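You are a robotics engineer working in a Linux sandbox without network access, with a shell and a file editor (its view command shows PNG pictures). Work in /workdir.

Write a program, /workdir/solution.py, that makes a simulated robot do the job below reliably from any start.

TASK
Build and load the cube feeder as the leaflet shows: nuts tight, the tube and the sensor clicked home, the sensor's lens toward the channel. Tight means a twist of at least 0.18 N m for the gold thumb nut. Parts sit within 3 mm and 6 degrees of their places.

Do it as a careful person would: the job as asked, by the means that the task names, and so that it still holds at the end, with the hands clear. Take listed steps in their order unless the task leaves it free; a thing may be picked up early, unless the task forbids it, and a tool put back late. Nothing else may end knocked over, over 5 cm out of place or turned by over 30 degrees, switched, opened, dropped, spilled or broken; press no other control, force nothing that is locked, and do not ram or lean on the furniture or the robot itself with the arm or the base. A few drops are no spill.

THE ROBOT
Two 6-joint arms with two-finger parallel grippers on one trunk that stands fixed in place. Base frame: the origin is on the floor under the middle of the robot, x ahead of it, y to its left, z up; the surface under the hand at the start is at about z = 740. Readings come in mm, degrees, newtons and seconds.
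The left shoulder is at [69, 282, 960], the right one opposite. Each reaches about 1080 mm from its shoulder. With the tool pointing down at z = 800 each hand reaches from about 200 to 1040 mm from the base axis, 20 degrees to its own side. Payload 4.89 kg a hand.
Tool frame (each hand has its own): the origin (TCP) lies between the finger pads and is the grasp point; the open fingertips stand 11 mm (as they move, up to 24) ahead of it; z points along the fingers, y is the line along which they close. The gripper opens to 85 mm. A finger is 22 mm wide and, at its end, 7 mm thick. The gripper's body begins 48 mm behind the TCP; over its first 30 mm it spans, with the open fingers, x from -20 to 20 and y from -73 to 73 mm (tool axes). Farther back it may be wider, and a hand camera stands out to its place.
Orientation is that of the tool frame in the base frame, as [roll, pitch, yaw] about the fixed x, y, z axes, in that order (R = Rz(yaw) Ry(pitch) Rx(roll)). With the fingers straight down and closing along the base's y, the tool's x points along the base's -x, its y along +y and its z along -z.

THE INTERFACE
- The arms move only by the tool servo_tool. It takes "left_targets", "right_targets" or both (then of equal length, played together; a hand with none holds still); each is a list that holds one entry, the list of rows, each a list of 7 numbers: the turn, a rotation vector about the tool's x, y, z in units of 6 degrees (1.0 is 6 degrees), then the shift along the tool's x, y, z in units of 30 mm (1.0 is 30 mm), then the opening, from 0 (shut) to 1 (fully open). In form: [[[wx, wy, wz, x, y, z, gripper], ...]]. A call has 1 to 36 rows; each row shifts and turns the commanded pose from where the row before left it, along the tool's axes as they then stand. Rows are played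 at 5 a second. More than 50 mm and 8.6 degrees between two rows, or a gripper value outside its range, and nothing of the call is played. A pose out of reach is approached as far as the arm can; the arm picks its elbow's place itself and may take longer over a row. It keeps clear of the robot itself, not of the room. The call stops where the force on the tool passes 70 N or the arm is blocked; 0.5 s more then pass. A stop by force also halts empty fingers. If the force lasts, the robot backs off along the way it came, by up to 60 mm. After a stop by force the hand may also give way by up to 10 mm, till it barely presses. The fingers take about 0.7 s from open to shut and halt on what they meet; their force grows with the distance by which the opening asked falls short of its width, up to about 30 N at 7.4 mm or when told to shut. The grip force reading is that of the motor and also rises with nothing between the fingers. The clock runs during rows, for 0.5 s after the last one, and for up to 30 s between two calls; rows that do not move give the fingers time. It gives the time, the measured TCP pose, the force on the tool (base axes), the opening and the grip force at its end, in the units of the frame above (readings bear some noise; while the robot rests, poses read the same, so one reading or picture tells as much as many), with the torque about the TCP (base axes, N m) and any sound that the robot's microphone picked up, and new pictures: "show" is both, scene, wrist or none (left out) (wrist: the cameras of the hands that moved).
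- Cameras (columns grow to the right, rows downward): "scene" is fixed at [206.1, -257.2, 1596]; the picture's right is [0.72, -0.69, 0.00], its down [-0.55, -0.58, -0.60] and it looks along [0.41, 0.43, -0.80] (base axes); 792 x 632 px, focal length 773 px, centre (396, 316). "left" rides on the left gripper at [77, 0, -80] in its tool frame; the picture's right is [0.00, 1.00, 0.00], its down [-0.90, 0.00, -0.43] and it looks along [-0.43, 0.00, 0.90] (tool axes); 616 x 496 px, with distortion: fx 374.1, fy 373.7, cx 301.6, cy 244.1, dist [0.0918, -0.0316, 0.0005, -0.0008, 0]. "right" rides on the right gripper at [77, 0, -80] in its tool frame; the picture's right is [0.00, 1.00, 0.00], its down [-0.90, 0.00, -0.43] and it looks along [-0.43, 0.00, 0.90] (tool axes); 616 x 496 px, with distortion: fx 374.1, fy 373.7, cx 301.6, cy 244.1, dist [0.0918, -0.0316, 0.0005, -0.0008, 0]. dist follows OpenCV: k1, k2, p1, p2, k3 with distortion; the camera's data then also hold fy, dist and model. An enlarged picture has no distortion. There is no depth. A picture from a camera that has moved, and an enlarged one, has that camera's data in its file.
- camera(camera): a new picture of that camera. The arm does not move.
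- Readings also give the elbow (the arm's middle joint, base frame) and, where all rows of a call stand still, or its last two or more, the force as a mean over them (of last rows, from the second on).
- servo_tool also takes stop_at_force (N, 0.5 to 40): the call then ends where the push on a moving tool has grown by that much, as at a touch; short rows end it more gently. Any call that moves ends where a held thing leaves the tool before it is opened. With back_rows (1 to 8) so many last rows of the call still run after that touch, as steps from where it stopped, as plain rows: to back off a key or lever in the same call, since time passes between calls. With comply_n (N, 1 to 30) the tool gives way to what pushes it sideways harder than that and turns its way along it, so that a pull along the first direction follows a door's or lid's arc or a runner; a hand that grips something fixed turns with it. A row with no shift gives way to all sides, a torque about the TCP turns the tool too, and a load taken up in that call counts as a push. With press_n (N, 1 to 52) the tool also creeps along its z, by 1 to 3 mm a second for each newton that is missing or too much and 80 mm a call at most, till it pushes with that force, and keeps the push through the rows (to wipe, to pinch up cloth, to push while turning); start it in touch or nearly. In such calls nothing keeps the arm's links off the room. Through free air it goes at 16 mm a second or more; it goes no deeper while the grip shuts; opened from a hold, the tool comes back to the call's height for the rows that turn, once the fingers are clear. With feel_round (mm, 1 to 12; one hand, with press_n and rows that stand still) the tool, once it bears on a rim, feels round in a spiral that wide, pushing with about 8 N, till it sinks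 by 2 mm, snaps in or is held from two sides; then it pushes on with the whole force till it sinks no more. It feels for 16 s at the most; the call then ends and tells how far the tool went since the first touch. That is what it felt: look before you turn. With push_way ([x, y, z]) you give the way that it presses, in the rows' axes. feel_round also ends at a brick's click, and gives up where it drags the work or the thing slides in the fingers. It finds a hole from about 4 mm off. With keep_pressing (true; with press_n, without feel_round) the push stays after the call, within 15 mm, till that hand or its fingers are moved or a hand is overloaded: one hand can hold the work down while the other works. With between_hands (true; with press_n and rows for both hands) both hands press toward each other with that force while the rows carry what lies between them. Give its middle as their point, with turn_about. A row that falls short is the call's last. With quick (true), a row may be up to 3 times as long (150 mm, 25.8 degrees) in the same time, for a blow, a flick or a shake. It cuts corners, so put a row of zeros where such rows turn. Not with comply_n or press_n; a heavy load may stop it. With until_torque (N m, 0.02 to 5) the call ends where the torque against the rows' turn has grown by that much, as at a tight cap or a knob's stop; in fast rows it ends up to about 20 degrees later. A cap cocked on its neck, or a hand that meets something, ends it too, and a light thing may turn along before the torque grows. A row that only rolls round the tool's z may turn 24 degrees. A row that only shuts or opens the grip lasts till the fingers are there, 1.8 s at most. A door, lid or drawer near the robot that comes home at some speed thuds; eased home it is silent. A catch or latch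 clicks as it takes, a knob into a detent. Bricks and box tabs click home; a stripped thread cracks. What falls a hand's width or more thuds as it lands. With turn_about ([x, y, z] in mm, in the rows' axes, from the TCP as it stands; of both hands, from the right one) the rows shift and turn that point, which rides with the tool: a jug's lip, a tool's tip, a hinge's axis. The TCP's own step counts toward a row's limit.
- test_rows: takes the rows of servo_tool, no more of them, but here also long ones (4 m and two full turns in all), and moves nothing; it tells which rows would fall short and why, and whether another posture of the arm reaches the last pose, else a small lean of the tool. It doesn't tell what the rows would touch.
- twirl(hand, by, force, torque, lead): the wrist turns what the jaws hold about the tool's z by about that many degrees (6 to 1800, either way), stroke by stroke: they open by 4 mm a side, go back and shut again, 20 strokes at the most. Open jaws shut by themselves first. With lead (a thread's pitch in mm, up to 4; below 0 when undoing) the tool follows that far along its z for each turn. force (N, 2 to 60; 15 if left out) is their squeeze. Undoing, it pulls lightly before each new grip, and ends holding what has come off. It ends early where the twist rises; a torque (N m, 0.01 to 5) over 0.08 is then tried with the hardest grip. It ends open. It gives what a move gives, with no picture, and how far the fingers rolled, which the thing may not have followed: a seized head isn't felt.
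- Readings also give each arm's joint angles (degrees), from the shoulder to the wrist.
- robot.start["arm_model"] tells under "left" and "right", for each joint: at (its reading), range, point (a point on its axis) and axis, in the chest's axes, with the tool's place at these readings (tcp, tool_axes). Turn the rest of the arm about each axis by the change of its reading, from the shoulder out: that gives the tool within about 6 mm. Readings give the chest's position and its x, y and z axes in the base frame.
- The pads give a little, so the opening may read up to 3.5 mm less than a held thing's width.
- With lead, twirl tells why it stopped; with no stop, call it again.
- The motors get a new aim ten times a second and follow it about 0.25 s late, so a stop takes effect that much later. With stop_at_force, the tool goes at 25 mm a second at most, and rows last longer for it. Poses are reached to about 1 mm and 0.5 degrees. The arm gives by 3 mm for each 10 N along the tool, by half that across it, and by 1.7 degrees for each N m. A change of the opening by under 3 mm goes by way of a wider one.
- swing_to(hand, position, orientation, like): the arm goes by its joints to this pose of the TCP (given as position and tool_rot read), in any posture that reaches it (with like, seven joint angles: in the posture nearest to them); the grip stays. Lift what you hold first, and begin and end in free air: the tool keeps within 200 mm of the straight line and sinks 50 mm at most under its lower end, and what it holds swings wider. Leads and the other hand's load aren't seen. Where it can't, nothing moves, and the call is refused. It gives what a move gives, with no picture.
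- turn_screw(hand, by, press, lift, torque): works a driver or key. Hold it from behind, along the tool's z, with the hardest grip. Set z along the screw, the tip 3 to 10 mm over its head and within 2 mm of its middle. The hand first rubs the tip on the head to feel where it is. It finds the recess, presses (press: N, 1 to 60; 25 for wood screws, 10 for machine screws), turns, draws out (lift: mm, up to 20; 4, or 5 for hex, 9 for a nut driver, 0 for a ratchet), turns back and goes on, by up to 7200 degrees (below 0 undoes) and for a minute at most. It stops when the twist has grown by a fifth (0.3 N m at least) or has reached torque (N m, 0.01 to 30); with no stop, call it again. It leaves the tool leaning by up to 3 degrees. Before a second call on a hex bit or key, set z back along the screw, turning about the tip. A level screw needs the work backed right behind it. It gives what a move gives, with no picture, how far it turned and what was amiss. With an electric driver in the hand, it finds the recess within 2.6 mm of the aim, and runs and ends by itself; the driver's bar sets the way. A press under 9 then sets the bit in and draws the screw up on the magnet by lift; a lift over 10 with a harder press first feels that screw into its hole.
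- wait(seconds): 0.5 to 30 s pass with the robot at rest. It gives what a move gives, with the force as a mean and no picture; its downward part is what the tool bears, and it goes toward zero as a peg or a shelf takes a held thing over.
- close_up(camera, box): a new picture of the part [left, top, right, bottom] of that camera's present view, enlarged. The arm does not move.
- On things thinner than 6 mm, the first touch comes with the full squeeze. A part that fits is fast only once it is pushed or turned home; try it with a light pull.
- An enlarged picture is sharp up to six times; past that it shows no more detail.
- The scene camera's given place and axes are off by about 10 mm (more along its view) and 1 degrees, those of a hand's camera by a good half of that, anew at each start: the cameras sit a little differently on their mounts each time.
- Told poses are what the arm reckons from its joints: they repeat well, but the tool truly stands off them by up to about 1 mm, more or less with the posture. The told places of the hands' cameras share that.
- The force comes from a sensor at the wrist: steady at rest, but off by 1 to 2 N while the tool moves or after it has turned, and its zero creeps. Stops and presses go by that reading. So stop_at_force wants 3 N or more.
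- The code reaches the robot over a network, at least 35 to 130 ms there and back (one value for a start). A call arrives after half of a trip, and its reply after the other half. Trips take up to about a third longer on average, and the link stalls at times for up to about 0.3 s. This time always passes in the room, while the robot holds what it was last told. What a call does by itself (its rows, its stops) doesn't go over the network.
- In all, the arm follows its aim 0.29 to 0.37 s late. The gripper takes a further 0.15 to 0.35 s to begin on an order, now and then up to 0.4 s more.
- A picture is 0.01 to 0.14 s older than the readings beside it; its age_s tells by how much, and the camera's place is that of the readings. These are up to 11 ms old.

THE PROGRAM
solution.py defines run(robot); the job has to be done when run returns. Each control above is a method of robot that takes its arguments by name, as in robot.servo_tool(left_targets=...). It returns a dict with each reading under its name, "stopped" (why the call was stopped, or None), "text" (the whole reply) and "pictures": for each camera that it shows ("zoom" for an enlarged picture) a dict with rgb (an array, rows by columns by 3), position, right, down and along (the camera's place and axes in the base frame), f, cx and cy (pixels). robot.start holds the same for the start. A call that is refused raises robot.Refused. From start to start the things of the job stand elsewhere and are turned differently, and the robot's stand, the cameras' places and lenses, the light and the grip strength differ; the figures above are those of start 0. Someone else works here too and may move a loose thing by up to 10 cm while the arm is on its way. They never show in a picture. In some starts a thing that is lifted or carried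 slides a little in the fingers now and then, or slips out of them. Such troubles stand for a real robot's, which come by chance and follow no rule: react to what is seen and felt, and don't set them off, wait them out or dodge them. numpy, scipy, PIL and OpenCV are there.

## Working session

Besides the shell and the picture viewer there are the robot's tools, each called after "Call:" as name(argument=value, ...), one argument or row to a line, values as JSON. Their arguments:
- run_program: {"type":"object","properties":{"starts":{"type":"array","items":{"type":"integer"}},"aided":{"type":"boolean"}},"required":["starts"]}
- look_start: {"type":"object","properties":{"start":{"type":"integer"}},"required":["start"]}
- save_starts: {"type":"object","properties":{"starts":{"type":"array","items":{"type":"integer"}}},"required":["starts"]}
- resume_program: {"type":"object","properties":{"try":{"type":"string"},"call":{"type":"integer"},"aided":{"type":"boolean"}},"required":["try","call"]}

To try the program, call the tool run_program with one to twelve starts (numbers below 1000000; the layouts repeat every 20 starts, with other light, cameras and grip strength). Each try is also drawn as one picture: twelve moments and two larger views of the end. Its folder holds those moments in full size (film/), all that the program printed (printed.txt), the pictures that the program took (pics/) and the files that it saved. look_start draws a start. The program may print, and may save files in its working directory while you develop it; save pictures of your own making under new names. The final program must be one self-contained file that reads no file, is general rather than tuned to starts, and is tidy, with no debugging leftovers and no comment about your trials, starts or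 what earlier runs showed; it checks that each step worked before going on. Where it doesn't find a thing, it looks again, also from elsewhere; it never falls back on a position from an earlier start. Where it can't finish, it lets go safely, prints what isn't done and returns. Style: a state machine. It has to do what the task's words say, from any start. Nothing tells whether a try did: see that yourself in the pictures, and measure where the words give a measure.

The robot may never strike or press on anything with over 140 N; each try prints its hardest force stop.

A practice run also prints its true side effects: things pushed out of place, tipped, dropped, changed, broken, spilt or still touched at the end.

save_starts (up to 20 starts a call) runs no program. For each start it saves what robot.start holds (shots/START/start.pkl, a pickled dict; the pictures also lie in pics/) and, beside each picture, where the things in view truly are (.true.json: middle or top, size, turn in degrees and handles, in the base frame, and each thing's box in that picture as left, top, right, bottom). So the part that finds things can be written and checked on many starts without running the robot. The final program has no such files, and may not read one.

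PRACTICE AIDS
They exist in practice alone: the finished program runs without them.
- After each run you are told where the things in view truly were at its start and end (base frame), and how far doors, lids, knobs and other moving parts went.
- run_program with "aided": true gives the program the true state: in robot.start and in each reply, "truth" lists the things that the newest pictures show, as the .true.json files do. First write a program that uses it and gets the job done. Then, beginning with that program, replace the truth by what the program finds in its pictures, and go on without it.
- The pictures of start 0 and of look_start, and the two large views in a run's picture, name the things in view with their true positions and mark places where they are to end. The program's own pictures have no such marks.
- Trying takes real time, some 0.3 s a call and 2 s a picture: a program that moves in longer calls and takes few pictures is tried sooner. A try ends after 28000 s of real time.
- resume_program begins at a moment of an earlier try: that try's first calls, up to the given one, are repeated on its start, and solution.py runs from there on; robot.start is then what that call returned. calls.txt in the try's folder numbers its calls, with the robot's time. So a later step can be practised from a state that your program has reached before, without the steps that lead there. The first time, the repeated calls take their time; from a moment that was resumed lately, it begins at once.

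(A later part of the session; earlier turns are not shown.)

```bash
cd /workdir; cat src/c_parts.py src/e_find.py
```

```text
# ---------------------------------------------------------------- the kit
# A part's origin is the middle of its foot. The feeder's x runs along the channel to the outlet.

FLOOR = 18      # the height of the channel's floor


def feeder_shape():
    shape = Shape(5).prism(rectangle(-104.3, 104.3, -74.3, 74.3), 0, 10.4, foot=False, rounding=0.9)
    channel = rectangle(-98, 99.7, -23.9, 23.9)
    shape.block(channel, 10.4, FLOOR).loop(channel, 10.4, -1, walls=True)
    shape.prism(rectangle(-98, -88.3, -13.9, 13.9), FLOOR, 44.3, painted=True)
    shape.ring(square(21, 74.85, 47.87), square(12.6, 74.85, 47.87), 10.4, 22)
    arrow = np.array([(42.5, -3), (70, -3), (70, -9), (87.3, 0), (70, 9), (70, 3), (42.5, 3)])
    shape.loop(arrow - (0, 48.1), 10.4)
    for side in (-1, 1):
        wall = sorted((13.9 * side, 23.9 * side))
        shape.prism(rectangle(-98, 29.85, *wall), FLOOR, 44.3, foot=False)
        shape.prism(rectangle(29.85, 99.7, *wall), FLOOR, 25.3, foot=False)
        shape.prism(circle(18, 0, 56 * side), 10.4, 44.9, foot=False)
        shape.prism(circle(6, 0, 56 * side), 44.9, 63.8, foot=False)
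        for end in (-1, 1):
            shape.prism(square(18, 113.7 * end, 50 * side), 0, 3.6, foot=False, rounding=0.9)
    return shape


def leaflet_shape():
    """The sheet leans back from the middle of its lower edge, along y; the wall stands behind it."""
    shape = Shape(8).join(Shape(8).prism(rectangle(-210, 210, 0, 303), -2, 0, painted=True, foot=False), SHEET)
    return shape.block(rectangle(-900, 900, 195, 250), 0, 900)


def pusher_shape():
    shape = Shape(2.5).prism(rectangle(-35, 35, -12.5, 12.5), 0, 24, painted=True, rounding=0.5)
    return shape.prism(circle(9.5, -23), 24, 35).prism(circle(18, -23), 35, 49.5)


def sensor_shape():
    shape = Shape(1.5).prism(square(11.6), 0, 14).prism(rectangle(-11, 11, -12, 12), 14, 44, painted=True, rounding=2.3)
    triangle = np.array([(0, -8.3), (6.85, 7.3), (-6.85, 7.3)])
    shape.loop(triangle, 44.1).block(triangle, 44, 44.1)
    return shape.join(Shape(1.5).block(circle(11), 0, 0.1), shift(0, -12, 23.5) @ turn(x=90))


def bridge_shape():
    shape = Shape(3).ring(rectangle(-25, 25, -70, 70), square(27.5), 0, 8, painted=True)
    shape.ring(square(44.2), square(34.6), 8, 22, painted=True).loop(square(38.1), 22)
    return shape.loop(square(27.5), 0).loop(circle(7.75, 0, 56), 8).loop(circle(7.75, 0, -56), 8)


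def nut_shape():
    return Shape(2).prism(circle(14), 0, 5, painted=True).prism(circle(25.5), 5, 15, painted=True).loop(circle(6.6), 15)


def tube_shape():
    return Shape(3).ring(square(34.2), square(27.5), 0, 62, painted=True).loop(square(27.5), 0)


def cube_shape():
    return Shape(2).prism(square(25), 0, 25, painted=True, rounding=0.8)


def weight_shape():
    shape = Shape(2).prism(square(24.6), 0, 17.7, rounding=0.4).prism(circle(7.6), 17.7, 28.3, painted=True)
    return shape.prism(circle(16), 28.3, 44.3, painted=True, rounding=1)


def stand_shape():
    return Shape(3).prism(square(50), 0, 5, painted=True).ring(square(21), square(12.6), 5, 17, painted=True)


SHEET = shift(z=1.5) @ turn(x=61)
UPRIGHT = (np.eye(4),)
UPSIDE_DOWN = (turn(x=180),)
SIDEWAYS = (turn(x=90), turn(x=-90), turn(y=90), turn(y=-90))


@dataclass(frozen=True)
class Handle:
    """A place where a part can be gripped."""
    point: tuple
    width: float
    twist: int      # the jaws' turn about the part's z
    roll: int       # 90 where they close along its z
    flat: float     # how far from the point a pad still has a hold


def handles(points, width, twists, roll=0, flat=0.0):
    return tuple(Handle(point, width, twist, roll, flat) for point in points for twist in twists)


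@dataclass(frozen=True, eq=False)
class Kind:
    name: str
    shape: Shape
    colour: str
    symmetry: int               # the turn about its z that leaves it the same
    rests: tuple = UPRIGHT      # the ways it may lie
    alike: tuple = UPRIGHT      # the ways up in which it is the same
    count: int = 1
    handles: tuple = ()         # by which it is fitted
    spare_handles: tuple = ()   # by which it is freed or stood up

    def same_poses(self, pose):
        """The poses that look like this one."""
        return [pose @ shift(*self.shape.middle) @ way @ turn(z=twist) @ shift(*-self.shape.middle)
                for way in self.alike for twist in range(0, 360, max(self.symmetry, 30))]

    def right_way_up(self, pose):
        """Of the poses that look like this one, the most upright; a round thing gets a level y axis."""
        pose = min(self.same_poses(pose), key=lambda same: round(lean(same), 3))
        return pose @ turn(z=np.degrees(np.arctan2(pose[2, 1], pose[2, 0]))) if self.symmetry == ROUND else pose

    def turned_like(self, pose, other):
        """A pose of this kind, turned as its symmetry allows so as to be nearest to another."""
        twist = heading(inverse(pose) @ other)
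        return pose @ turn(z=round(twist / self.symmetry) * self.symmetry)


ROUND = 1
ALONG_Y, ALONG_X = (0, 180), (90, 270)
QUARTERS = ALONG_Y + ALONG_X

FEEDER = Kind("feeder", feeder_shape(), "red", 360)
LEAFLET = Kind("leaflet", leaflet_shape(), "cream", 360)
STAND = Kind("sensor stand", stand_shape(), "tan", 90)
PUSHER = Kind("pusher", pusher_shape(), "blue", 360, UPRIGHT + SIDEWAYS + (turn(y=153),),
              handles=handles([(-23, 0, 42)], 18, range(90, 271, 30)),
              spare_handles=handles([(x, 0, 12) for x in (-22, 0, 22)], 25, ALONG_Y, flat=7)
              + handles([(x, 0, 12) for x in (2, 22)], 24, ALONG_Y, roll=90, flat=7)
              + handles([(-23, 0, 42)], 18, QUARTERS))
SENSOR = Kind("sensor", sensor_shape(), "green", 360, UPRIGHT + SIDEWAYS + UPSIDE_DOWN,
              handles=handles([(0, 0, 31)], 22, ALONG_X) + handles([(0, 0, 39)], 24, ALONG_Y),
              spare_handles=handles([(0, 0, 23), (0, 0, 35)], 22, ALONG_X, flat=5)
              + handles([(0, 0, 23), (0, 0, 35)], 24, ALONG_Y, flat=5) + handles([(0, 0, 22)], 44, ALONG_Y, roll=90))
BRIDGE = Kind("bridge", bridge_shape(), "orange", 180, UPRIGHT + SIDEWAYS[::2] + UPSIDE_DOWN,
              handles=handles([(0, 0, 20)], 44.2, QUARTERS),
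              spare_handles=handles([(0, y, 4) for y in (-56, -28, 0, 28, 56)], 50, ALONG_X)
              + handles([(0, 0, 20)], 44.2, QUARTERS))
NUT = Kind("nut", nut_shape(), "gold", ROUND, UPRIGHT + SIDEWAYS[2:3] + UPSIDE_DOWN, count=2,
           handles=handles([(0, 0, 13.5)], 25.5, range(0, 360, 30)),
           spare_handles=handles([(0, 0, 7), (0, 0, 12)], 25.5, range(0, 360, 30))
           + handles([(0, 0, 1.5)], 14, range(0, 360, 30)) + handles([(0, 0, 7.5)], 15, ALONG_Y, roll=90, flat=5))
TUBE = Kind("tube", tube_shape(), "glass", 90, UPRIGHT + SIDEWAYS[:1],
            handles=handles([(0, 0, 44)], 34.2, QUARTERS),
            spare_handles=handles([(0, 0, z) for z in (14, 31, 48)], 34.2, QUARTERS, flat=9)
            + handles([(0, 0, 31)], 62, ALONG_Y, roll=90, flat=9))
END_FOR_END = shift(z=TUBE.shape.size[2]) @ turn(x=180)     # the tube's ends look alike, but only one clicks
CUBES = [Kind(f"{name} cube", cube_shape(), colour, 90, UPRIGHT, UPRIGHT + SIDEWAYS + UPSIDE_DOWN,
              handles=handles([(0, 0, 21)], 25, QUARTERS),
              spare_handles=handles([(0, 0, 12.5)], 25, QUARTERS, flat=9))
         for name, colour in (("purple", "purple"), ("white", "cream"), ("pink", "pink"))]
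WEIGHT = Kind("weight", weight_shape(), "black", 90, UPRIGHT + SIDEWAYS[:1],
              handles=handles([(0, 0, 36)], 16, range(0, 360, 45)),
              spare_handles=handles([(0, 0, 9)], 25, QUARTERS, flat=5) + handles([(0, 0, 36)], 16, QUARTERS)
              + handles([(0, 0, 22.25)], 44.5, ALONG_Y, roll=90))
LOOSE_KINDS = [PUSHER, SENSOR, BRIDGE, NUT, STAND, TUBE, *CUBES, WEIGHT]


class Joint(Enum):
    LAID = auto()
    CLICKED = auto()
    SCREWED = auto()
    DROPPED = auto()


@dataclass(frozen=True)
class Step:
    """One step of the leaflet. The seat, and the rim that the part passes first, are in the frame of its base."""
    title: str
    kind: Kind
    joint: Joint
    base: Kind
    seat: tuple
    rim: float


PUSHER_PLACE = -51.4    # its middle, as the leaflet shows it
PUSHER_LEAD = 1.7       # it is set this much nearer to the tube, where it checks the first cube's bounce
SHOVE = Step("first cube shoved under the tube", PUSHER, Joint.LAID, FEEDER, (PUSHER_PLACE + 2.6, 0, FLOOR), 44.5)
STEPS = [
    Step("pusher in the channel", PUSHER, Joint.LAID, FEEDER, (PUSHER_PLACE + PUSHER_LEAD, 0, FLOOR), 44.5),
    Step("sensor clicked into its socket", SENSOR, Joint.CLICKED, FEEDER, (74.85, 47.87, 10), 22),
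    Step("bridge on the studs", BRIDGE, Joint.LAID, FEEDER, (0, 0, 45), 65),
    Step("first nut tight", NUT, Joint.SCREWED, FEEDER, (0, -56, 53), 65),
    Step("second nut tight", NUT, Joint.SCREWED, FEEDER, (0, 56, 53), 65),
    Step("tube clicked into the bridge", TUBE, Joint.CLICKED, BRIDGE, (0, 0, 8), 22),
    *(Step(f"{cube.name} in the tube", cube, Joint.DROPPED, BRIDGE, (0, 0, 25 * layer - 27), 70)
      for layer, cube in enumerate(CUBES)),
    Step("weight on the cubes", WEIGHT, Joint.LAID, BRIDGE, (0, 0, 47.3), 70),
]


# ---------------------------------------------------------------- finding things

TABLE_HEIGHT = 740.0            # as told; the feeder's foot gives it exactly
LYING = (8, 8, 0, 0, 0, 8)      # how far a fit may shift and turn a thing that lies flat
STANDING = (2, 2, 1, 0, 0, 1)   # the same for a thing that is fixed
ASKEW = (8, 8, 12, 1, 1, 3)     # the same, as seen by a camera that is not yet calibrated
SLIDING = (0.5, 1, 4, 0, 0, 4)  # the same between the fingers, in the tool's axes
SWINGING = (4, 1, 4, 0.5, 8, 4)
PROPPED = (3, 3, 3, 4, 4, 4)    # the same for a thing that rests on others
TUMBLED = (5, 5, 5, 10, 10, 10)


@dataclass(eq=False)
class Thing:
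    kind: Kind
    pose: np.ndarray
    edges: float = 1.0          # the share of its edges that a picture bore out
    colour: float = 1.0         # how well its colour filled its outline there
    ranged: bool = False        # whether it was seen from several sides

    @property
    def solid(self):
        return self.kind.shape, self.pose

    @property
    def middle(self):
        return apply(self.pose, self.kind.shape.middle)

    @property
    def corners(self):
        return apply(self.pose, self.kind.shape.corners)

    @property
    def points(self):
        return apply(self.pose, self.kind.shape.table[:, :3])

    @property
    def merit(self):
        return self.edges + 0.5 * self.colour

    @property
    def sure(self):
        return self.edges > 0.5 and self.colour > 0.3 and self.merit > 0.9

    @property
    def likely(self):
        """Enough where the thing is expected: a clear or pale one needn't stand out by its colour there."""
        return self.sure or self.edges > 0.7

    @property
    def doubtful(self):
        return not self.ranged and self.edges < (0.85 if lean(self.pose) > 5 else 0.75)

    def is_gone_from(self, view):
        """Whether its place is in plain view, and shows neither its colour nor its edges."""
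        return (view.shows(self.corners).mean() > 0.8
                and colour_overlap(view, self.kind, self.pose) < 0.5 * self.colour - 0.1
                and refit([view], self.kind, self.pose, STANDING).edges < 0.7)


def colour_overlap(view, kind, pose):
    """Overlap (0 to 1) between where a thing at this pose would show its colour and where that shows."""
    outline = view.project(apply(pose, np.vstack([block.corners for block in kind.shape.blocks if block.painted])))
    low, high = outline.min(axis=0), outline.max(axis=0)
    pixels = low + (high - low) * np.array(list(itertools.product(np.linspace(-0.15, 1.15, 36), repeat=2)))
    pixels = np.rint(pixels[view.inside(pixels)]).astype(int)
    if len(pixels) < 20:
        return 0.0
    rays, eye = view.rays(pixels), position(view.pose)
    entries = kind.shape.entries(apply(inverse(pose), eye), rays @ pose[:3, :3])
    hit = np.isfinite(entries.min(axis=0))
    expected = hit & np.array([block.painted for block in kind.shape.blocks])[entries.argmin(axis=0)]
    reach = np.where(hit, entries.min(axis=0), 3000)
    plain = ~view.screened(rays @ view.pose[:3, :3] * reach[:, None])
    shown = view.coloured(kind.colour)[pixels[:, 1], pixels[:, 0]]
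    vivid = hit & view.coloured("vivid")[pixels[:, 1], pixels[:, 0]]
    return np.sum(expected & shown & plain) / max(np.sum((expected | shown | vivid) & plain), 20)


def refit(views, kind, pose, spread=LYING, reach=2.5):
    """The thing as it shows near a pose; its edges are looked for within reach (mm) of where they are due."""
    pivot = kind.shape.middle
    widest = np.clip(reach * views[0].scale_at(apply(pose, pivot)), 3, 30)
    sights = [(view, kind.shape, lambda change, back=inverse(view.pose): back @ nudged(pose, change, pivot))
              for view in views]
    numbers, edges = fit_edges(sights, spread, np.geomspace(widest, 2, 5))
    found = nudged(pose, numbers, pivot)
    return Thing(kind, found, np.mean(edges), np.mean([colour_overlap(view, kind, found) for view in views]))


def slid(view, kind, pose, span):
    """The pose shifted levelly, by up to span (mm), onto the edges that suit it best, and its merit."""
    middle = apply(pose, kind.shape.middle)
    slide, merit = view.best_slide(kind.shape, inverse(view.pose) @ pose, span * view.scale_at(middle))
    return merit, shift(*(view.on_level(view.project(middle) + slide, middle[2])[0] - middle)) @ pose


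def best_match(view, kind, guesses, span, spread=LYING, kept=3):
    """The best fit of a kind, from rough guesses at its pose."""
    middle = np.mean([apply(pose, kind.shape.middle) for pose in guesses], axis=0)
    small = view.about(middle, 2 * kind.shape.radius + span, max(50 / kind.shape.radius, 1.0))
    ranked = sorted((slid(small, kind, pose, span) for pose in guesses), key=lambda entry: -entry[0])
    rough = [refit([small], kind, pose, spread) for _, pose in ranked[:kept]]
    return max((refit([view], kind, thing.pose, spread, reach=1) for thing in rough), key=lambda thing: thing.merit)


def held_match(view, kind, tool, held):
    """The best fit of a part between the fingers, where it may have slid or swung since it lay at held."""
    relative, pivot = inverse(view.pose) @ tool, apply(inverse(held), (0, 0, 15))
    middle = apply(tool @ held, kind.shape.middle)
    scale = view.scale_at(middle)
    small = view.about(middle, 150, 2)

    def slid_along_pads(start):
        slide, merit = small.best_slide(kind.shape, relative @ start, 24)
        x, _, z = np.append(slide / 2, 0) @ relative[:3, :3]
        return merit, shift(x, 0, z) @ start

    def fitted(start, spread):
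        numbers, (edges,) = fit_edges([(view, kind.shape, lambda change: relative @ nudged(start, change, pivot))],
                                      spread, np.geomspace(2 * scale, 2, 6))
        pose = tool @ nudged(start, numbers, pivot)
        return Thing(kind, pose, edges, colour_overlap(view, kind, pose))

    def likelihood(thing):
        slide = np.linalg.norm(apply(thing.pose, pivot) - apply(tool @ held, pivot))
        return thing.merit - 0.005 * (slide + angle_between(thing.pose, tool @ held))

    sunk = [shift(*-drop * tool[2, :3] * (1, 0, 1)) @ held for drop in (0, 3.5, 7)]
    guesses = [nudged(start, np.array([0, 0, 0, 0, swing, 0]), pivot) for start in sunk[::2] for swing in range(-30, 31, 6)]
    ranked = sorted(map(slid_along_pads, guesses), key=lambda entry: -entry[0])
    straight = max((fitted(start, SLIDING) for start in sunk), key=likelihood)
    swung = max((fitted(start, SWINGING) for _, start in ranked[:4]), key=likelihood)
    held_match.last = straight, swung, likelihood(swung) - likelihood(straight)  #DEV
    clearly_swung = likelihood(swung) > likelihood(straight) + 0.12 and not near(swung.pose, straight.pose, 4, 4.5)
    return swung if clearly_swung else straight


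def paint_of(kind):
    """The middle of a kind's painted blocks, and about how large an area they show."""
    corners = np.vstack([block.corners for block in kind.shape.blocks if block.painted])
    sides = np.sort(np.ptp(corners, axis=0))
    return (corners.min(axis=0) + corners.max(axis=0)) / 2, sides[1] * sides[2]


def blobs(mask):
    """The pixels of each patch of a mask."""
    mask = mask.astype(np.uint8)
    for way in (cv2.MORPH_CLOSE, cv2.MORPH_OPEN):
        mask = cv2.morphologyEx(mask, way, None)
    _, labels, stats, _ = cv2.connectedComponentsWithStats(mask)
    return [np.argwhere(labels.T == label) for label in np.flatnonzero(stats[:, cv2.CC_STAT_AREA] > 20) if label]


def patches(view, kind, level):
    """Points where a patch of a kind's colour and size shows against a free level, likeliest first."""
    middle, area = paint_of(kind)
    found = []
    for pixels in blobs(view.coloured(kind.colour)):
        pixel = pixels.mean(axis=0)
        point = view.on_level(pixel, level + middle[2])[0]
        size = len(pixels) / view.scale_at(point) ** 2 / area
        whole = view.inside(pixel, kind.shape.radius * view.scale_at(point))
        if 0.12 < size < 3.5 and whole and view.shows(view.on_level(pixel, level + 2))[0]:
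            found.append((abs(np.log(size)), point))
    return [point for _, point in sorted(found, key=lambda entry: entry[0])]


def turnings(kind, rest, step):
    """A way of lying, turned about the vertical in every way that makes a difference."""
    return [turn(z=angle) @ rest for angle in range(0, kind.symmetry if abs(rest[2, 2]) > 0.5 else 360, step)]


def resting(kind, rest):
    """The pose of a thing that lies in one of its ways on the level z = 0."""
    return shift(z=-apply(rest, kind.shape.corners)[:, 2].min()) @ rest


def identify(view, kind, point, level):
    """The best account of a patch as a thing of this kind that rests on a level."""
    pixel, paint = view.project(point), paint_of(kind)[0]
    matches = []
    for rest in kind.rests:
        rest = shift(z=level) @ resting(kind, rest)
        place = view.on_level(pixel, apply(rest, paint)[2])[0]
        guesses = [moved_to(way, place) @ shift(*-paint)
                   for way in turnings(kind, rest, 5 if kind.shape.radius > 60 else 10)]
        matches.append(best_match(view, kind, guesses, span=max(8, min(kind.shape.radius / 5, 15))))
    return max(matches, key=lambda thing: thing.merit)


def locate(views, kind, point):
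    """The best fit of a kind that lies anyhow near a point: matched in the first view, ranged by the others."""
    shape = kind.shape
    coarse, fine = ([view.about(point, 2 * shape.radius + 25, max(pixels / shape.radius, pixels / 50)) for view in views]
                    for pixels in (30, 60))
    for view in coarse:
        view.mute_known_edges()

    def plainness(pose):
        return views[0].shows(apply(pose, (shape.corners + shape.middle) / 2)).mean()

    def support(pose):
        return sum(view.best_slide(shape, inverse(view.pose) @ pose, 2)[1] for view in coarse[1:]) * plainness(pose)

    def ranged(pose):
        pose = refit(fine[:1], kind, pose, TUMBLED, reach=shape.radius / 8).pose
        sight = unit(apply(pose, shape.middle) - position(views[0].pose))
        return refit(fine, kind, max((shift(*sight * way) @ pose for way in range(-36, 37, 3)), key=support), TUMBLED)

    tilts = [turn(x, y) for x, y in itertools.product(range(-36, 37, 12), repeat=2) if np.hypot(x, y) < 45]
    guesses = [slid(coarse[0], kind, moved_to(tilt @ way, point) @ shift(*-shape.middle), shape.radius / 2 + 8)
               for rest in kind.rests for way in turnings(kind, rest, 12) for tilt in tilts]
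    guesses.sort(key=lambda guess: -guess[0] * plainness(guess[1]))
    rough = sorted((ranged(pose) for _, pose in guesses[:40]), key=lambda thing: -thing.merit * plainness(thing.pose))
    return max((refit(views, kind, thing.pose, TUMBLED, reach=1) for thing in rough[:4]), key=lambda thing: thing.merit)


def sight_feeder(view, pose):
    """The feeder as it shows near a pose to a camera that is not yet calibrated."""
    sight = unit(apply(pose, FEEDER.shape.middle) - position(view.pose))
    guesses = [shift(*depth * sight) @ pose @ turn(z=twist) for depth in range(-42, 43, 6) for twist in (-3, 0, 3)]
    return refit([view], FEEDER, best_match(view, FEEDER, guesses, span=40, spread=ASKEW, kept=5).pose, ASKEW)


def foot_line(view, seat):
    """How far toward the outlet of its seat the first cube stands, by its foot on the floor; None if it doesn't show."""
    offsets = np.arange(-6, 12, 0.2)
    floor = apply(seat, [[(12.5 + x, y, 0) for y in range(-8, 9)] for x in offsets])
    _, green, blue = (view.sample(view.smooth, view.project(floor)).mean(axis=1) / view.tint).T
    fall = (blue - green)[:-6] - (blue - green)[6:]
    return offsets[3 + fall.argmax()] if fall.max() > 0.017 else None


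def find_leaflet(views, feeder):
    """The leaflet, which stands beyond the feeder and faces the robot; None if it doesn't show."""
    rim = [((x, 0, 0), (0, 10, 0)) for x in range(-200, 201, 20)]
    rim += [((210 * side, y, 0), (-10 * side, 0, 0)) for side in (-1, 1) for y in range(10, 200, 20)]
    places, inward = np.array(rim, float).transpose(1, 0, 2)
    feet = position(feeder) + list(itertools.product(range(90, 400, 10), range(-300, 301, 12), [0]))
    papers = [cv2.GaussianBlur(view.coloured(LEAFLET.colour).astype(np.float32), (0, 0), 3) for view in views]
    trials = []
    for angle in range(-120, -59, 4):
        merits = np.zeros(len(feet))
        for view, paper in zip(views, papers):
            within, without = (view.project(feet[:, None] + apply(turn(z=angle) @ SHEET, places + way * inward))
                               for way in (1, -1))
            merits += np.sum((view.sample(paper, within) - view.sample(paper, without)) * view.inside(without), axis=1)
        trials.append((merits.max(), shift(*feet[merits.argmax()]) @ turn(z=angle)))
    merit, pose = max(trials, key=lambda trial: trial[0])
    print("leaflet merit", merit)  #DEV
    return refit(views, LEAFLET, pose, reach=6) if merit > 12 else None
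```

```bash
cd /workdir; cat dev/build.py; cat dev/tap.py; python dev/build.py final; wc solution.py; python -c "import solution"
```

```text
"""build.py [final] | [resume RUN CALL [hookfile]]"""
import sys,glob,pickle,base64,zlib
src=''.join(open(f).read() for f in sorted(glob.glob('/workdir/src/*.py')))
a=sys.argv[1:]
if a[:1]==['final']:
    src=''.join(l for l in src.splitlines(True) if '#DEV' not in l)
else:
    src+=open('/workdir/dev/tap.py').read()
    if a[:1]==['resume']:
        L=pickle.load(open(f'/workdir/runs/{a[1]}/log.pkl','rb')); n=int(a[2])
        _,st,fr=([s for s in L["states"] if s[0]==n] or [s for s in L["states"] if s[0]<n][::-1])[0]
        last=[c[3] for c in L['calls'] if c[0]<=n and 'left_position' in c[3]][-1]
        last={k:v for k,v in last.items() if k not in('truth','pictures')}
        blob=base64.b64encode(zlib.compress(pickle.dumps(dict(count=n,state=st,frozen=fr,start=L['start'],last=last))))
        src+=f'\nRESUME=pickle.loads(zlib.decompress(base64.b64decode({blob!r})))\n'
        if len(a)>3: src+=open(a[3]).read()
        print('resume at',st)
open('/workdir/solution.py','w').write(src); compile(src,'solution.py','exec'); print(len(src.splitlines()),'lines')


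# ================================================================ development harness
import pickle, time, base64, zlib
np.set_printoptions(suppress=True, linewidth=200)
LOG = {"calls": [], "states": []}
RESUME = None
HOOK = None
SPENT = Counter()


def show(thing):
    return "%s %s yaw %.1f lean %.1f e%.2f c%.2f" % (thing.kind.name, np.round(thing.middle, 1), heading(thing.pose), lean(thing.pose), thing.edges, thing.colour)


KINDS = {k.name: k for k in LOOSE_KINDS + [FEEDER, LEAFLET]}


def freeze(job):
    ids = {}
    def enc(o):
        if isinstance(o, Kind): return ("K", o.name)
        if isinstance(o, Step): return ("S", (STEPS + [SHOVE]).index(o))
        if isinstance(o, Arm): return ("A", o.name)
        if isinstance(o, State): return ("E", o.name)
        if isinstance(o, (Thing, Plan, Bench, Handle, Grip)):
            if id(o) not in ids:
                ids[id(o)] = None
                ids[id(o)] = (type(o).__name__, {k: enc(v) for k, v in vars(o).items()})
            return ("O", id(o))
        if isinstance(o, Counter): return ("C", [(enc(k), v) for k, v in o.items()])
        if isinstance(o, View): return ("W", (o.rgb.astype(np.uint8), o.focal, o.centre, o.lens, o.pose, o.tint)) if not hasattr(o, "packed") else ("W", o.packed)
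        if isinstance(o, tuple) and len(o) == 3 and isinstance(o[2], View):
            o[2].packed = enc(o[2])[1]
            return ("L", [enc(v) for v in o])
        if isinstance(o, list): return ("L", [enc(v) for v in o])
        return ("V", copy.deepcopy(o))
    top = {k: enc(v) for k, v in vars(job).items() if k not in ("robot", "arms")}
    arms = {n: {k: copy.deepcopy(v) for k, v in vars(a).items() if k not in ("robot", "reply", "first_picture")} for n, a in job.arms.items()}
    return top, arms, ids


def thaw(job, frozen):
    top, arms, ids = frozen
    made = {}
    def dec(e):
        t, v = e
        if t == "K": return KINDS[v]
        if t == "W": return View(v[0].astype(np.float32), *v[1:])
        if t == "S": return (STEPS + [SHOVE])[v]
        if t == "A": return job.arms[v]
        if t == "E": return State[v]
        if t == "C": return Counter({dec(k): n for k, n in v})
        if t == "L": return [dec(x) for x in v]
        if t == "O":
            if v not in made:
                made[v] = object.__new__(globals()[ids[v][0]])
                vars(made[v]).update({k: dec(x) for k, x in ids[v][1].items()})
            return made[v]
        return copy.deepcopy(v)
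    for n, d in arms.items(): vars(job.arms[n]).update(d)
    vars(job).update({k: dec(v) for k, v in top.items()})


def dev_state(job, state):
    n = job.robot.count
    LOG["states"].append((n, state.name, freeze(job)))
    print("== %s @%d %s" % (state.name, n, job.steps[0].kind.name if job.steps else ""))


def dev_resume(job, state):
    if RESUME is None: return state
    thaw(job, RESUME["frozen"])
    return (HOOK(job) if HOOK else None) or State[RESUME["state"]]


def slim(reply):
    out = dict(reply)
    out["pictures"] = {k: {a: (b.shape if a == "rgb" else b) for a, b in p.items()} for k, p in (reply.get("pictures") or {}).items()}
    return out


class Tap:
    def __init__(self, robot):
        self._robot, self.Refused, self.start, self.count = robot, robot.Refused, dict(robot.start), 0
        if RESUME:
            self.count = RESUME["count"]
            self.start = {**RESUME["start"], **RESUME["last"], **robot.start}
            self.start["pictures"] = {k: {**p, "rgb": np.zeros(p["rgb"], np.uint8)} for k, p in RESUME["start"]["pictures"].items()}
        LOG["start"] = slim(self.start)

    def __getattr__(self, name):
        def call(**arguments):
            t0 = time.time()
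            reply = getattr(self._robot, name)(**arguments)
            SPENT[name] += time.time() - t0
            self.count += 1
            LOG["calls"].append((self.count, name, arguments, slim(reply)))
            if "left_position" in reply:
                h = arguments.get("hand") or ("left" if "left_targets" in arguments else "right")
                rows = arguments.get(h + "_targets", [[]])[0]
                extra = [l for l in reply["text"].split("\n") if not l.startswith(("left_", "right_", "chest", "time_s", "left joints", "right joints"))]
                print("  #%d %s %s n%d %s t%.0f p%s r%s f%s tz%.2f w%.1f g%.0f %s" % (self.count, name[:5], h[0], len(rows), {k: v for k, v in arguments.items() if "targets" not in k and k not in ("push_way", "hand")} or "", reply["time_s"], reply[h + "_position"], reply[h + "_tool_rot"], reply[h + "_force"], reply[h + "_ft_torque"][2], reply[h + "_width"], reply[h + "_finger_force"], " | ".join(extra)))
            return reply
        return call


_run = run


def run(robot):
    import io, contextlib, traceback
    text, t0 = io.StringIO(), time.time()
    tap = Tap(robot)
    try:
        with contextlib.redirect_stdout(text):
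            _run(tap)
    except Exception:
        text.write(traceback.format_exc())
    finally:
        pickle.dump(LOG, open("log.pkl", "wb"))
        open("trace.txt", "w").write(text.getvalue())
    lines = text.getvalue().split("\n")
    print("done", sum(l.startswith("done") for l in lines), "real %.0f s" % (time.time() - t0), {k: round(v) for k, v in SPENT.items()})
    odd = [l for l in lines if l and not l.startswith((" ", "==", "done", "leaflet", "CARRY: dropped", "not done")) and "not at its seat" not in l]
    print("; ".join("%s x%d" % (k[:50], v) for k, v in list(Counter(odd).items())[-10:]))
2053 lines
 2053 11242 97896 solution.py
```

Call:
run_program(
  starts=[100,101,102,103,104,105,106,107,108,109],
  aided=false,
)

```text
start 100: the program ran to its end; ended at 875 s after 334 calls; force stops 0; side effects: none; picture: runs/029_start100/film.png
truly, at the start (base frame, mm): blue pusher middle [532.0, 277.0, 765.0], turned -168.0 degrees; orange bridge middle [774.0, 337.0, 751.0], turned 29.0 degrees; purple cube middle [716.0, -4.0, 752.0], turned -70.0 degrees; white cube middle [839.0, 123.0, 752.0], turned 33.0 degrees; pink cube middle [673.0, -59.0, 752.0], turned 73.0 degrees; steel weight middle [470.0, 130.0, 762.0], turned 9.0 degrees; gold thumb nut middle [807.0, 219.0, 747.0], turned -107.0 degrees; gold thumb nut middle [500.0, 17.0, 747.0], turned 39.0 degrees; magazine tube middle [638.0, -249.0, 771.0], turned 133.0 degrees; green sensor middle [679.0, 438.0, 762.0], turned -127.0 degrees; sensor stand middle [665.0, 505.0, 748.0], turned -90.0 degrees; scrap tray middle [715.0, 700.0, 751.0], turned -93.0 degrees; feeder leaflet middle [979.0, 137.0, 873.0], turned -91.0 degrees
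truly, at the end (base frame, mm): blue pusher middle [695.0, 210.0, 783.0], turned -90.0 degrees; orange bridge middle [695.0, 161.0, 796.0], turned 90.0 degrees; purple cube middle [694.0, 160.0, 770.0], turned -91.0 degrees; white cube middle [694.0, 160.0, 795.0], turned -1.0 degrees; pink cube middle [696.0, 162.0, 820.0], turned 90.0 degrees; steel weight middle [695.0, 161.0, 855.0], turned 1.0 degrees; gold thumb nut middle [639.0, 160.0, 800.0], turned -139.0 degrees; gold thumb nut middle [751.0, 160.0, 800.0], turned 46.0 degrees; magazine tube middle [695.0, 161.0, 824.0], turned 90.0 degrees; sensor stand middle [665.0, 505.0, 748.0], turned -90.0 degrees; scrap tray middle [715.0, 700.0, 751.0], turned -93.0 degrees
done: pusher in the channel
done: sensor clicked into its socket
done: bridge on the studs
done: first nut tight
done: second nut tight
done: tube clicked into the bridge
done: purple cube in the tube
done: white cube in the tube
done: pink cube in the tube
done: weight on the cubes

start 101: the program ran to its end; ended at 961 s after 342 calls; force stops 0; side effects: none; picture: runs/029_start101/film.png
truly, at the start (base frame, mm): blue pusher middle [531.0, 445.0, 765.0], turned -162.0 degrees; orange bridge middle [818.0, 446.0, 751.0], turned -1.0 degrees; purple cube middle [840.0, -289.0, 752.0], turned 151.0 degrees; white cube middle [709.0, -154.0, 752.0], turned -33.0 degrees; pink cube middle [645.0, -251.0, 752.0], turned 28.0 degrees; steel weight middle [739.0, -224.0, 762.0], turned 125.0 degrees; gold thumb nut middle [694.0, -55.0, 747.0], turned 118.0 degrees; gold thumb nut middle [540.0, -64.0, 747.0], turned -121.0 degrees; magazine tube middle [854.0, -141.0, 771.0], turned -139.0 degrees; green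 sensor middle [601.0, 54.0, 762.0], turned -16.0 degrees
truly, at the end (base frame, mm): blue pusher middle [745.0, 160.0, 783.0], turned -90.0 degrees; orange bridge middle [746.0, 110.0, 796.0], turned -90.0 degrees; purple cube middle [745.0, 108.0, 770.0], turned -179.0 degrees; white cube middle [745.0, 110.0, 795.0], turned 0.0 degrees; pink cube middle [745.0, 110.0, 820.0], turned 0.0 degrees; steel weight middle [746.0, 110.0, 855.0], turned -180.0 degrees; gold thumb nut middle [689.0, 110.0, 800.0], turned 69.0 degrees; gold thumb nut middle [801.0, 110.0, 800.0], turned -119.0 degrees; magazine tube middle [746.0, 110.0, 824.0], turned 180.0 degrees; green sensor middle [793.0, 35.0, 772.0], turned -90.0 degrees; sensor stand middle [715.0, 455.0, 748.0], turned -90.0 degrees
done: pusher in the channel
done: sensor clicked into its socket
done: bridge on the studs
done: first nut tight
done: second nut tight
done: tube clicked into the bridge
done: purple cube in the tube
done: white cube in the tube
done: pink cube in the tube
done: weight on the cubes

start 102: the program ran to its end; ended at 922 s after 432 calls; force stops 0; side effects: none; picture: runs/029_start102/film.png
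truly, at the start (base frame, mm): blue pusher middle [898.0, -26.0, 765.0], turned -93.0 degrees; orange bridge middle [699.0, 200.0, 751.0], turned -97.0 degrees; purple cube middle [662.0, -23.0, 752.0], turned 2.0 degrees; white cube middle [925.0, 121.0, 752.0], turned -154.0 degrees; pink cube middle [525.0, -196.0, 752.0], turned -120.0 degrees; steel weight middle [836.0, -158.0, 762.0], turned 53.0 degrees; gold thumb nut middle [911.0, -280.0, 747.0], turned 49.0 degrees; gold thumb nut middle [704.0, -283.0, 747.0], turned 81.0 degrees; magazine tube middle [770.0, -353.0, 771.0], turned 87.0 degrees; green sensor middle [971.0, 315.0, 762.0], turned 28.0 degrees; sensor stand middle [765.0, 355.0, 748.0], turned -90.0 degrees
truly, at the end (base frame, mm): blue pusher middle [794.0, 60.0, 783.0], turned -90.0 degrees; orange bridge middle [795.0, 10.0, 796.0], turned -90.0 degrees; purple cube middle [662.0, -23.0, 752.0], turned 2.0 degrees; white cube middle [925.0, 121.0, 752.0], turned -154.0 degrees; pink cube middle [525.0, -196.0, 752.0], turned -120.0 degrees; steel weight middle [836.0, -158.0, 762.0], turned 53.0 degrees; gold thumb nut middle [461.0, 0.0, 747.0], turned 82.0 degrees; gold thumb nut middle [739.0, 10.0, 800.0], turned 79.0 degrees; magazine tube middle [770.0, -353.0, 771.0], turned 87.0 degrees; green sensor middle [843.0, -65.0, 772.0], turned -89.0 degrees; sensor stand middle [765.0, 355.0, 748.0], turned -90.0 degrees
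done: pusher in the channel
done: sensor clicked into its socket
done: bridge on the studs
done: first nut tight
PLAN: the nut can't be brought to a fit grip
PLAN: the nut can't be brought to a fit grip
PLAN: the nut can't be brought to a fit grip
PLAN: the nut can't be brought to a fit grip
PLAN: the nut can't be brought to a fit grip
PLAN: the nut can't be brought to a fit grip
PLAN: the nut can't be brought to a fit grip
PLAN: the nut can't be brought to a fit grip
PLAN: the nut can't be brought to a fit grip
PLAN: the nut can't be brought to a fit grip
PLAN: the nut can't be brought to a fit grip
PLAN: the nut can't be brought to a fit grip
PLAN: the nut can't be brought to a fit grip
not done: second nut tight; tube clicked into the bridge; purple cube in the tube; white cube in the tube; pink cube in the tube; weight on the cubes

start 103: the program ran to its end; ended at 929 s after 348 calls; force stops 0; side effects: none; picture: runs/029_start103/film.png
truly, at the start (base frame, mm): blue pusher middle [806.0, 299.0, 765.0], turned 46.0 degrees; orange bridge middle [680.0, 338.0, 751.0], turned -56.0 degrees; purple cube middle [820.0, -14.0, 752.0], turned 63.0 degrees; white cube middle [818.0, 202.0, 752.0], turned 153.0 degrees; pink cube middle [948.0, -284.0, 752.0], turned -56.0 degrees; steel weight middle [839.0, 52.0, 762.0], turned 147.0 degrees; gold thumb nut middle [695.0, -202.0, 747.0], turned -52.0 degrees; gold thumb nut middle [889.0, -175.0, 747.0], turned 57.0 degrees; magazine tube middle [536.0, 68.0, 771.0], turned 173.0 degrees; green sensor middle [518.0, 133.0, 762.0], turned -141.0 degrees; sensor stand middle [665.0, 455.0, 748.0], turned -90.0 degrees
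truly, at the end (base frame, mm): blue pusher middle [695.0, 160.0, 783.0], turned -90.0 degrees; orange bridge middle [695.0, 111.0, 796.0], turned -90.0 degrees; purple cube middle [696.0, 110.0, 770.0], turned 91.0 degrees; white cube middle [695.0, 110.0, 795.0], turned -180.0 degrees; pink cube middle [696.0, 111.0, 820.0], turned -90.0 degrees; steel weight middle [696.0, 111.0, 855.0], turned -179.0 degrees; gold thumb nut middle [639.0, 110.0, 800.0], turned -46.0 degrees; gold thumb nut middle [751.0, 110.0, 800.0], turned 71.0 degrees; magazine tube middle [695.0, 111.0, 824.0], turned -180.0 degrees; green sensor middle [743.0, 35.0, 772.0], turned -90.0 degrees; sensor stand middle [665.0, 455.0, 748.0], turned -90.0 degrees; scrap tray middle [715.0, 650.0, 751.0], turned -93.0 degrees
done: pusher in the channel
done: sensor clicked into its socket
done: bridge on the studs
done: first nut tight
done: second nut tight
done: tube clicked into the bridge
done: purple cube in the tube
done: white cube in the tube
done: pink cube in the tube
done: weight on the cubes

start 104: the program ran to its end; ended at 956 s after 339 calls; force stops 0; side effects: none; picture: runs/029_start104/film.png
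truly, at the start (base frame, mm): blue pusher middle [864.0, 208.0, 765.0], turned 4.0 degrees; orange bridge middle [553.0, 93.0, 751.0], turned -13.0 degrees; purple cube middle [802.0, -292.0, 752.0], turned -106.0 degrees; white cube middle [888.0, 73.0, 752.0], turned -29.0 degrees; pink cube middle [523.0, -180.0, 752.0], turned 174.0 degrees; steel weight middle [546.0, -121.0, 762.0], turned -46.0 degrees; gold thumb nut middle [781.0, -101.0, 747.0], turned -80.0 degrees; gold thumb nut middle [883.0, -185.0, 747.0], turned -110.0 degrees; magazine tube middle [609.0, -79.0, 771.0], turned -130.0 degrees; green sensor middle [862.0, 3.0, 762.0], turned -164.0 degrees; sensor stand middle [715.0, 405.0, 748.0], turned -90.0 degrees
truly, at the end (base frame, mm): blue pusher middle [746.0, 110.0, 783.0], turned -90.0 degrees; orange bridge middle [744.0, 60.0, 796.0], turned -90.0 degrees; purple cube middle [745.0, 59.0, 770.0], turned -90.0 degrees; white cube middle [745.0, 61.0, 795.0], turned 3.0 degrees; pink cube middle [744.0, 61.0, 820.0], turned -89.0 degrees; steel weight middle [746.0, 60.0, 855.0], turned -1.0 degrees; gold thumb nut middle [689.0, 60.0, 800.0], turned -111.0 degrees; gold thumb nut middle [801.0, 60.0, 800.0], turned -109.0 degrees; magazine tube middle [744.0, 60.0, 824.0], turned -90.0 degrees; green sensor middle [793.0, -15.0, 772.0], turned -90.0 degrees; sensor stand middle [715.0, 405.0, 748.0], turned -90.0 degrees; black thumb nut middle [625.0, 745.0, 747.0], turned 90.0 degrees; scrap tray middle [765.0, 600.0, 751.0], turned -93.0 degrees
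done: pusher in the channel
done: sensor clicked into its socket
done: bridge on the studs
done: first nut tight
done: second nut tight
done: tube clicked into the bridge
done: purple cube in the tube
done: white cube in the tube
done: pink cube in the tube
done: weight on the cubes

start 105: the program ran to its end; ended at 1013 s after 358 calls; force stops 0; side effects: none; picture: runs/029_start105/film.png
truly, at the start (base frame, mm): blue pusher middle [865.0, 153.0, 765.0], turned 82.0 degrees; orange bridge middle [639.0, 224.0, 751.0], turned -40.0 degrees; purple cube middle [886.0, 21.0, 752.0], turned 101.0 degrees; white cube middle [827.0, -168.0, 752.0], turned -163.0 degrees; pink cube middle [693.0, -58.0, 752.0], turned -125.0 degrees; steel weight middle [617.0, 49.0, 762.0], turned 40.0 degrees; gold thumb nut middle [843.0, 69.0, 747.0], turned 174.0 degrees; gold thumb nut middle [743.0, -257.0, 747.0], turned 140.0 degrees; magazine tube middle [761.0, -84.0, 771.0], turned -97.0 degrees; green sensor middle [572.0, 371.0, 762.0], turned -66.0 degrees; sensor stand middle [715.0, 455.0, 748.0], turned -90.0 degrees
truly, at the end (base frame, mm): blue pusher middle [746.0, 160.0, 783.0], turned -90.0 degrees; orange bridge middle [745.0, 110.0, 796.0], turned -90.0 degrees; purple cube middle [746.0, 110.0, 770.0], turned 90.0 degrees; white cube middle [746.0, 109.0, 795.0], turned 180.0 degrees; pink cube middle [745.0, 110.0, 820.0], turned -90.0 degrees; steel weight middle [746.0, 110.0, 855.0], turned 91.0 degrees; gold thumb nut middle [689.0, 110.0, 800.0], turned 117.0 degrees; gold thumb nut middle [801.0, 110.0, 800.0], turned 174.0 degrees; magazine tube middle [745.0, 110.0, 824.0], turned -90.0 degrees; green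 sensor middle [793.0, 35.0, 772.0], turned -90.0 degrees; sensor stand middle [715.0, 455.0, 748.0], turned -90.0 degrees
done: pusher in the channel
done: sensor clicked into its socket
done: bridge on the studs
done: first nut tight
done: second nut tight
done: tube clicked into the bridge
done: purple cube in the tube
done: white cube in the tube
done: pink cube in the tube
done: weight on the cubes

start 106: the program ran to its end; ended at 912 s after 331 calls; force stops 0; side effects: none; picture: runs/029_start106/film.png
truly, at the start (base frame, mm): blue pusher middle [663.0, 315.0, 765.0], turned 89.0 degrees; orange bridge middle [470.0, 183.0, 751.0], turned 5.0 degrees; purple cube middle [678.0, -273.0, 752.0], turned 153.0 degrees; white cube middle [617.0, -262.0, 752.0], turned 78.0 degrees; pink cube middle [764.0, -60.0, 752.0], turned 178.0 degrees; steel weight middle [792.0, 88.0, 762.0], turned 12.0 degrees; gold thumb nut middle [548.0, 55.0, 747.0], turned -64.0 degrees; gold thumb nut middle [588.0, -167.0, 747.0], turned -109.0 degrees; magazine tube middle [716.0, -154.0, 771.0], turned 38.0 degrees; green sensor middle [609.0, 276.0, 762.0], turned 125.0 degrees; sensor stand middle [615.0, 405.0, 748.0], turned -90.0 degrees
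truly, at the end (base frame, mm): orange bridge middle [646.0, 60.0, 796.0], turned -90.0 degrees; purple cube middle [645.0, 60.0, 770.0], turned -180.0 degrees; white cube middle [646.0, 59.0, 795.0], turned 90.0 degrees; pink cube middle [646.0, 60.0, 820.0], turned -180.0 degrees; steel weight middle [646.0, 59.0, 855.0], turned -1.0 degrees; gold thumb nut middle [589.0, 60.0, 800.0], turned -67.0 degrees; gold thumb nut middle [701.0, 60.0, 800.0], turned -106.0 degrees; magazine tube middle [646.0, 60.0, 824.0], turned 0.0 degrees; sensor stand middle [615.0, 405.0, 748.0], turned -90.0 degrees; scrap tray middle [665.0, 600.0, 751.0], turned -93.0 degrees; black thumb nut middle [525.0, 745.0, 747.0], turned 90.0 degrees
done: pusher in the channel
done: sensor clicked into its socket
done: bridge on the studs
done: first nut tight
done: second nut tight
done: tube clicked into the bridge
done: purple cube in the tube
done: white cube in the tube
done: pink cube in the tube
done: weight on the cubes

start 107: the program ran to its end; ended at 938 s after 340 calls; force stops 0; side effects: none; picture: runs/029_start107/film.png
truly, at the start (base frame, mm): blue pusher middle [737.0, 223.0, 765.0], turned 74.0 degrees; orange bridge middle [541.0, 162.0, 751.0], turned -81.0 degrees; purple cube middle [511.0, 1.0, 752.0], turned 67.0 degrees; white cube middle [838.0, 17.0, 752.0], turned -50.0 degrees; pink cube middle [814.0, -80.0, 752.0], turned -74.0 degrees; steel weight middle [732.0, -155.0, 762.0], turned -2.0 degrees; gold thumb nut middle [794.0, -127.0, 747.0], turned -86.0 degrees; gold thumb nut middle [492.0, -295.0, 747.0], turned -48.0 degrees; magazine tube middle [486.0, -216.0, 771.0], turned -113.0 degrees; green sensor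 middle [801.0, 148.0, 762.0], turned 107.0 degrees; sensor stand middle [665.0, 355.0, 748.0], turned -90.0 degrees
truly, at the end (base frame, mm): blue pusher middle [694.0, 61.0, 783.0], turned -91.0 degrees; orange bridge middle [695.0, 10.0, 796.0], turned -90.0 degrees; purple cube middle [694.0, 9.0, 770.0], turned 93.0 degrees; white cube middle [695.0, 11.0, 795.0], turned 0.0 degrees; pink cube middle [694.0, 9.0, 820.0], turned -90.0 degrees; steel weight middle [696.0, 10.0, 855.0], turned 1.0 degrees; gold thumb nut middle [639.0, 10.0, 800.0], turned -18.0 degrees; gold thumb nut middle [751.0, 10.0, 800.0], turned -4.0 degrees; magazine tube middle [695.0, 10.0, 824.0], turned -90.0 degrees; green sensor middle [743.0, -65.0, 772.0], turned -90.0 degrees; sensor stand middle [665.0, 355.0, 748.0], turned -90.0 degrees; black thumb nut middle [575.0, 695.0, 747.0], turned 90.0 degrees; scrap tray middle [715.0, 550.0, 751.0], turned -93.0 degrees
done: pusher in the channel
done: sensor clicked into its socket
done: bridge on the studs
done: first nut tight
done: second nut tight
done: tube clicked into the bridge
done: purple cube in the tube
done: white cube in the tube
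done: pink cube in the tube
done: weight on the cubes

start 108: the program ran to its end; ended at 956 s after 348 calls; force stops 0; side effects: none; picture: runs/029_start108/film.png
truly, at the start (base frame, mm): blue pusher middle [649.0, 339.0, 765.0], turned 116.0 degrees; orange bridge middle [812.0, 396.0, 751.0], turned -178.0 degrees; purple cube middle [656.0, -291.0, 752.0], turned -72.0 degrees; white cube middle [861.0, 208.0, 752.0], turned -47.0 degrees; pink cube middle [491.0, -97.0, 752.0], turned 98.0 degrees; steel weight middle [700.0, -37.0, 762.0], turned 63.0 degrees; gold thumb nut middle [676.0, -94.0, 747.0], turned 52.0 degrees; gold thumb nut middle [591.0, -98.0, 747.0], turned -180.0 degrees; magazine tube middle [734.0, -158.0, 771.0], turned -145.0 degrees; green sensor middle [851.0, 289.0, 762.0], turned -11.0 degrees
truly, at the end (base frame, mm): blue pusher middle [745.0, 160.0, 783.0], turned -90.0 degrees; orange bridge middle [745.0, 110.0, 796.0], turned 90.0 degrees; purple cube middle [746.0, 109.0, 770.0], turned -90.0 degrees; white cube middle [744.0, 111.0, 795.0], turned 0.0 degrees; pink cube middle [744.0, 110.0, 820.0], turned -180.0 degrees; steel weight middle [746.0, 111.0, 855.0], turned 90.0 degrees; gold thumb nut middle [689.0, 110.0, 800.0], turned 28.0 degrees; gold thumb nut middle [801.0, 110.0, 800.0], turned -174.0 degrees; magazine tube middle [745.0, 110.0, 824.0], turned -179.0 degrees; green sensor middle [793.0, 35.0, 772.0], turned -90.0 degrees; sensor stand middle [715.0, 455.0, 748.0], turned -90.0 degrees
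done: pusher in the channel
done: sensor clicked into its socket
done: bridge on the studs
done: first nut tight
done: second nut tight
done: tube clicked into the bridge
done: purple cube in the tube
done: white cube in the tube
done: pink cube in the tube
done: weight on the cubes

start 109: the program ran to its end; ended at 914 s after 344 calls; force stops 0; side effects: none; picture: runs/029_start109/film.png
truly, at the start (base frame, mm): blue pusher middle [663.0, 299.0, 765.0], turned -5.0 degrees; orange bridge middle [855.0, 404.0, 751.0], turned -155.0 degrees; purple cube middle [814.0, -152.0, 752.0], turned 92.0 degrees; white cube middle [529.0, 0.0, 752.0], turned -6.0 degrees; pink cube middle [806.0, -28.0, 752.0], turned 36.0 degrees; steel weight middle [549.0, -149.0, 762.0], turned -93.0 degrees; gold thumb nut middle [706.0, -279.0, 747.0], turned -50.0 degrees; gold thumb nut middle [895.0, -280.0, 747.0], turned -113.0 degrees; magazine tube middle [639.0, -111.0, 771.0], turned 85.0 degrees; green sensor middle [486.0, 109.0, 762.0], turned -139.0 degrees; sensor stand middle [665.0, 405.0, 748.0], turned -90.0 degrees; scrap tray middle [715.0, 600.0, 751.0], turned -93.0 degrees; feeder leaflet middle [976.0, 83.0, 873.0], turned -91.0 degrees
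truly, at the end (base frame, mm): blue pusher middle [695.0, 110.0, 783.0], turned -90.0 degrees; orange bridge middle [694.0, 61.0, 796.0], turned 90.0 degrees; purple cube middle [696.0, 59.0, 770.0], turned 93.0 degrees; white cube middle [694.0, 59.0, 795.0], turned 0.0 degrees; pink cube middle [694.0, 61.0, 820.0], turned 0.0 degrees; steel weight middle [694.0, 60.0, 855.0], turned -91.0 degrees; gold thumb nut middle [639.0, 60.0, 800.0], turned -49.0 degrees; gold thumb nut middle [751.0, 60.0, 800.0], turned -105.0 degrees; magazine tube middle [694.0, 61.0, 824.0], turned 90.0 degrees; green sensor middle [743.0, -15.0, 772.0], turned -90.0 degrees; sensor stand middle [665.0, 405.0, 748.0], turned -90.0 degrees; scrap tray middle [715.0, 600.0, 751.0], turned -93.0 degrees; black thumb nut middle [575.0, 745.0, 747.0], turned 90.0 degrees
done: pusher in the channel
done: sensor clicked into its socket
done: bridge on the studs
done: first nut tight
done: second nut tight
done: tube clicked into the bridge
done: purple cube in the tube
done: white cube in the tube
done: pink cube in the tube
done: weight on the cubes
```

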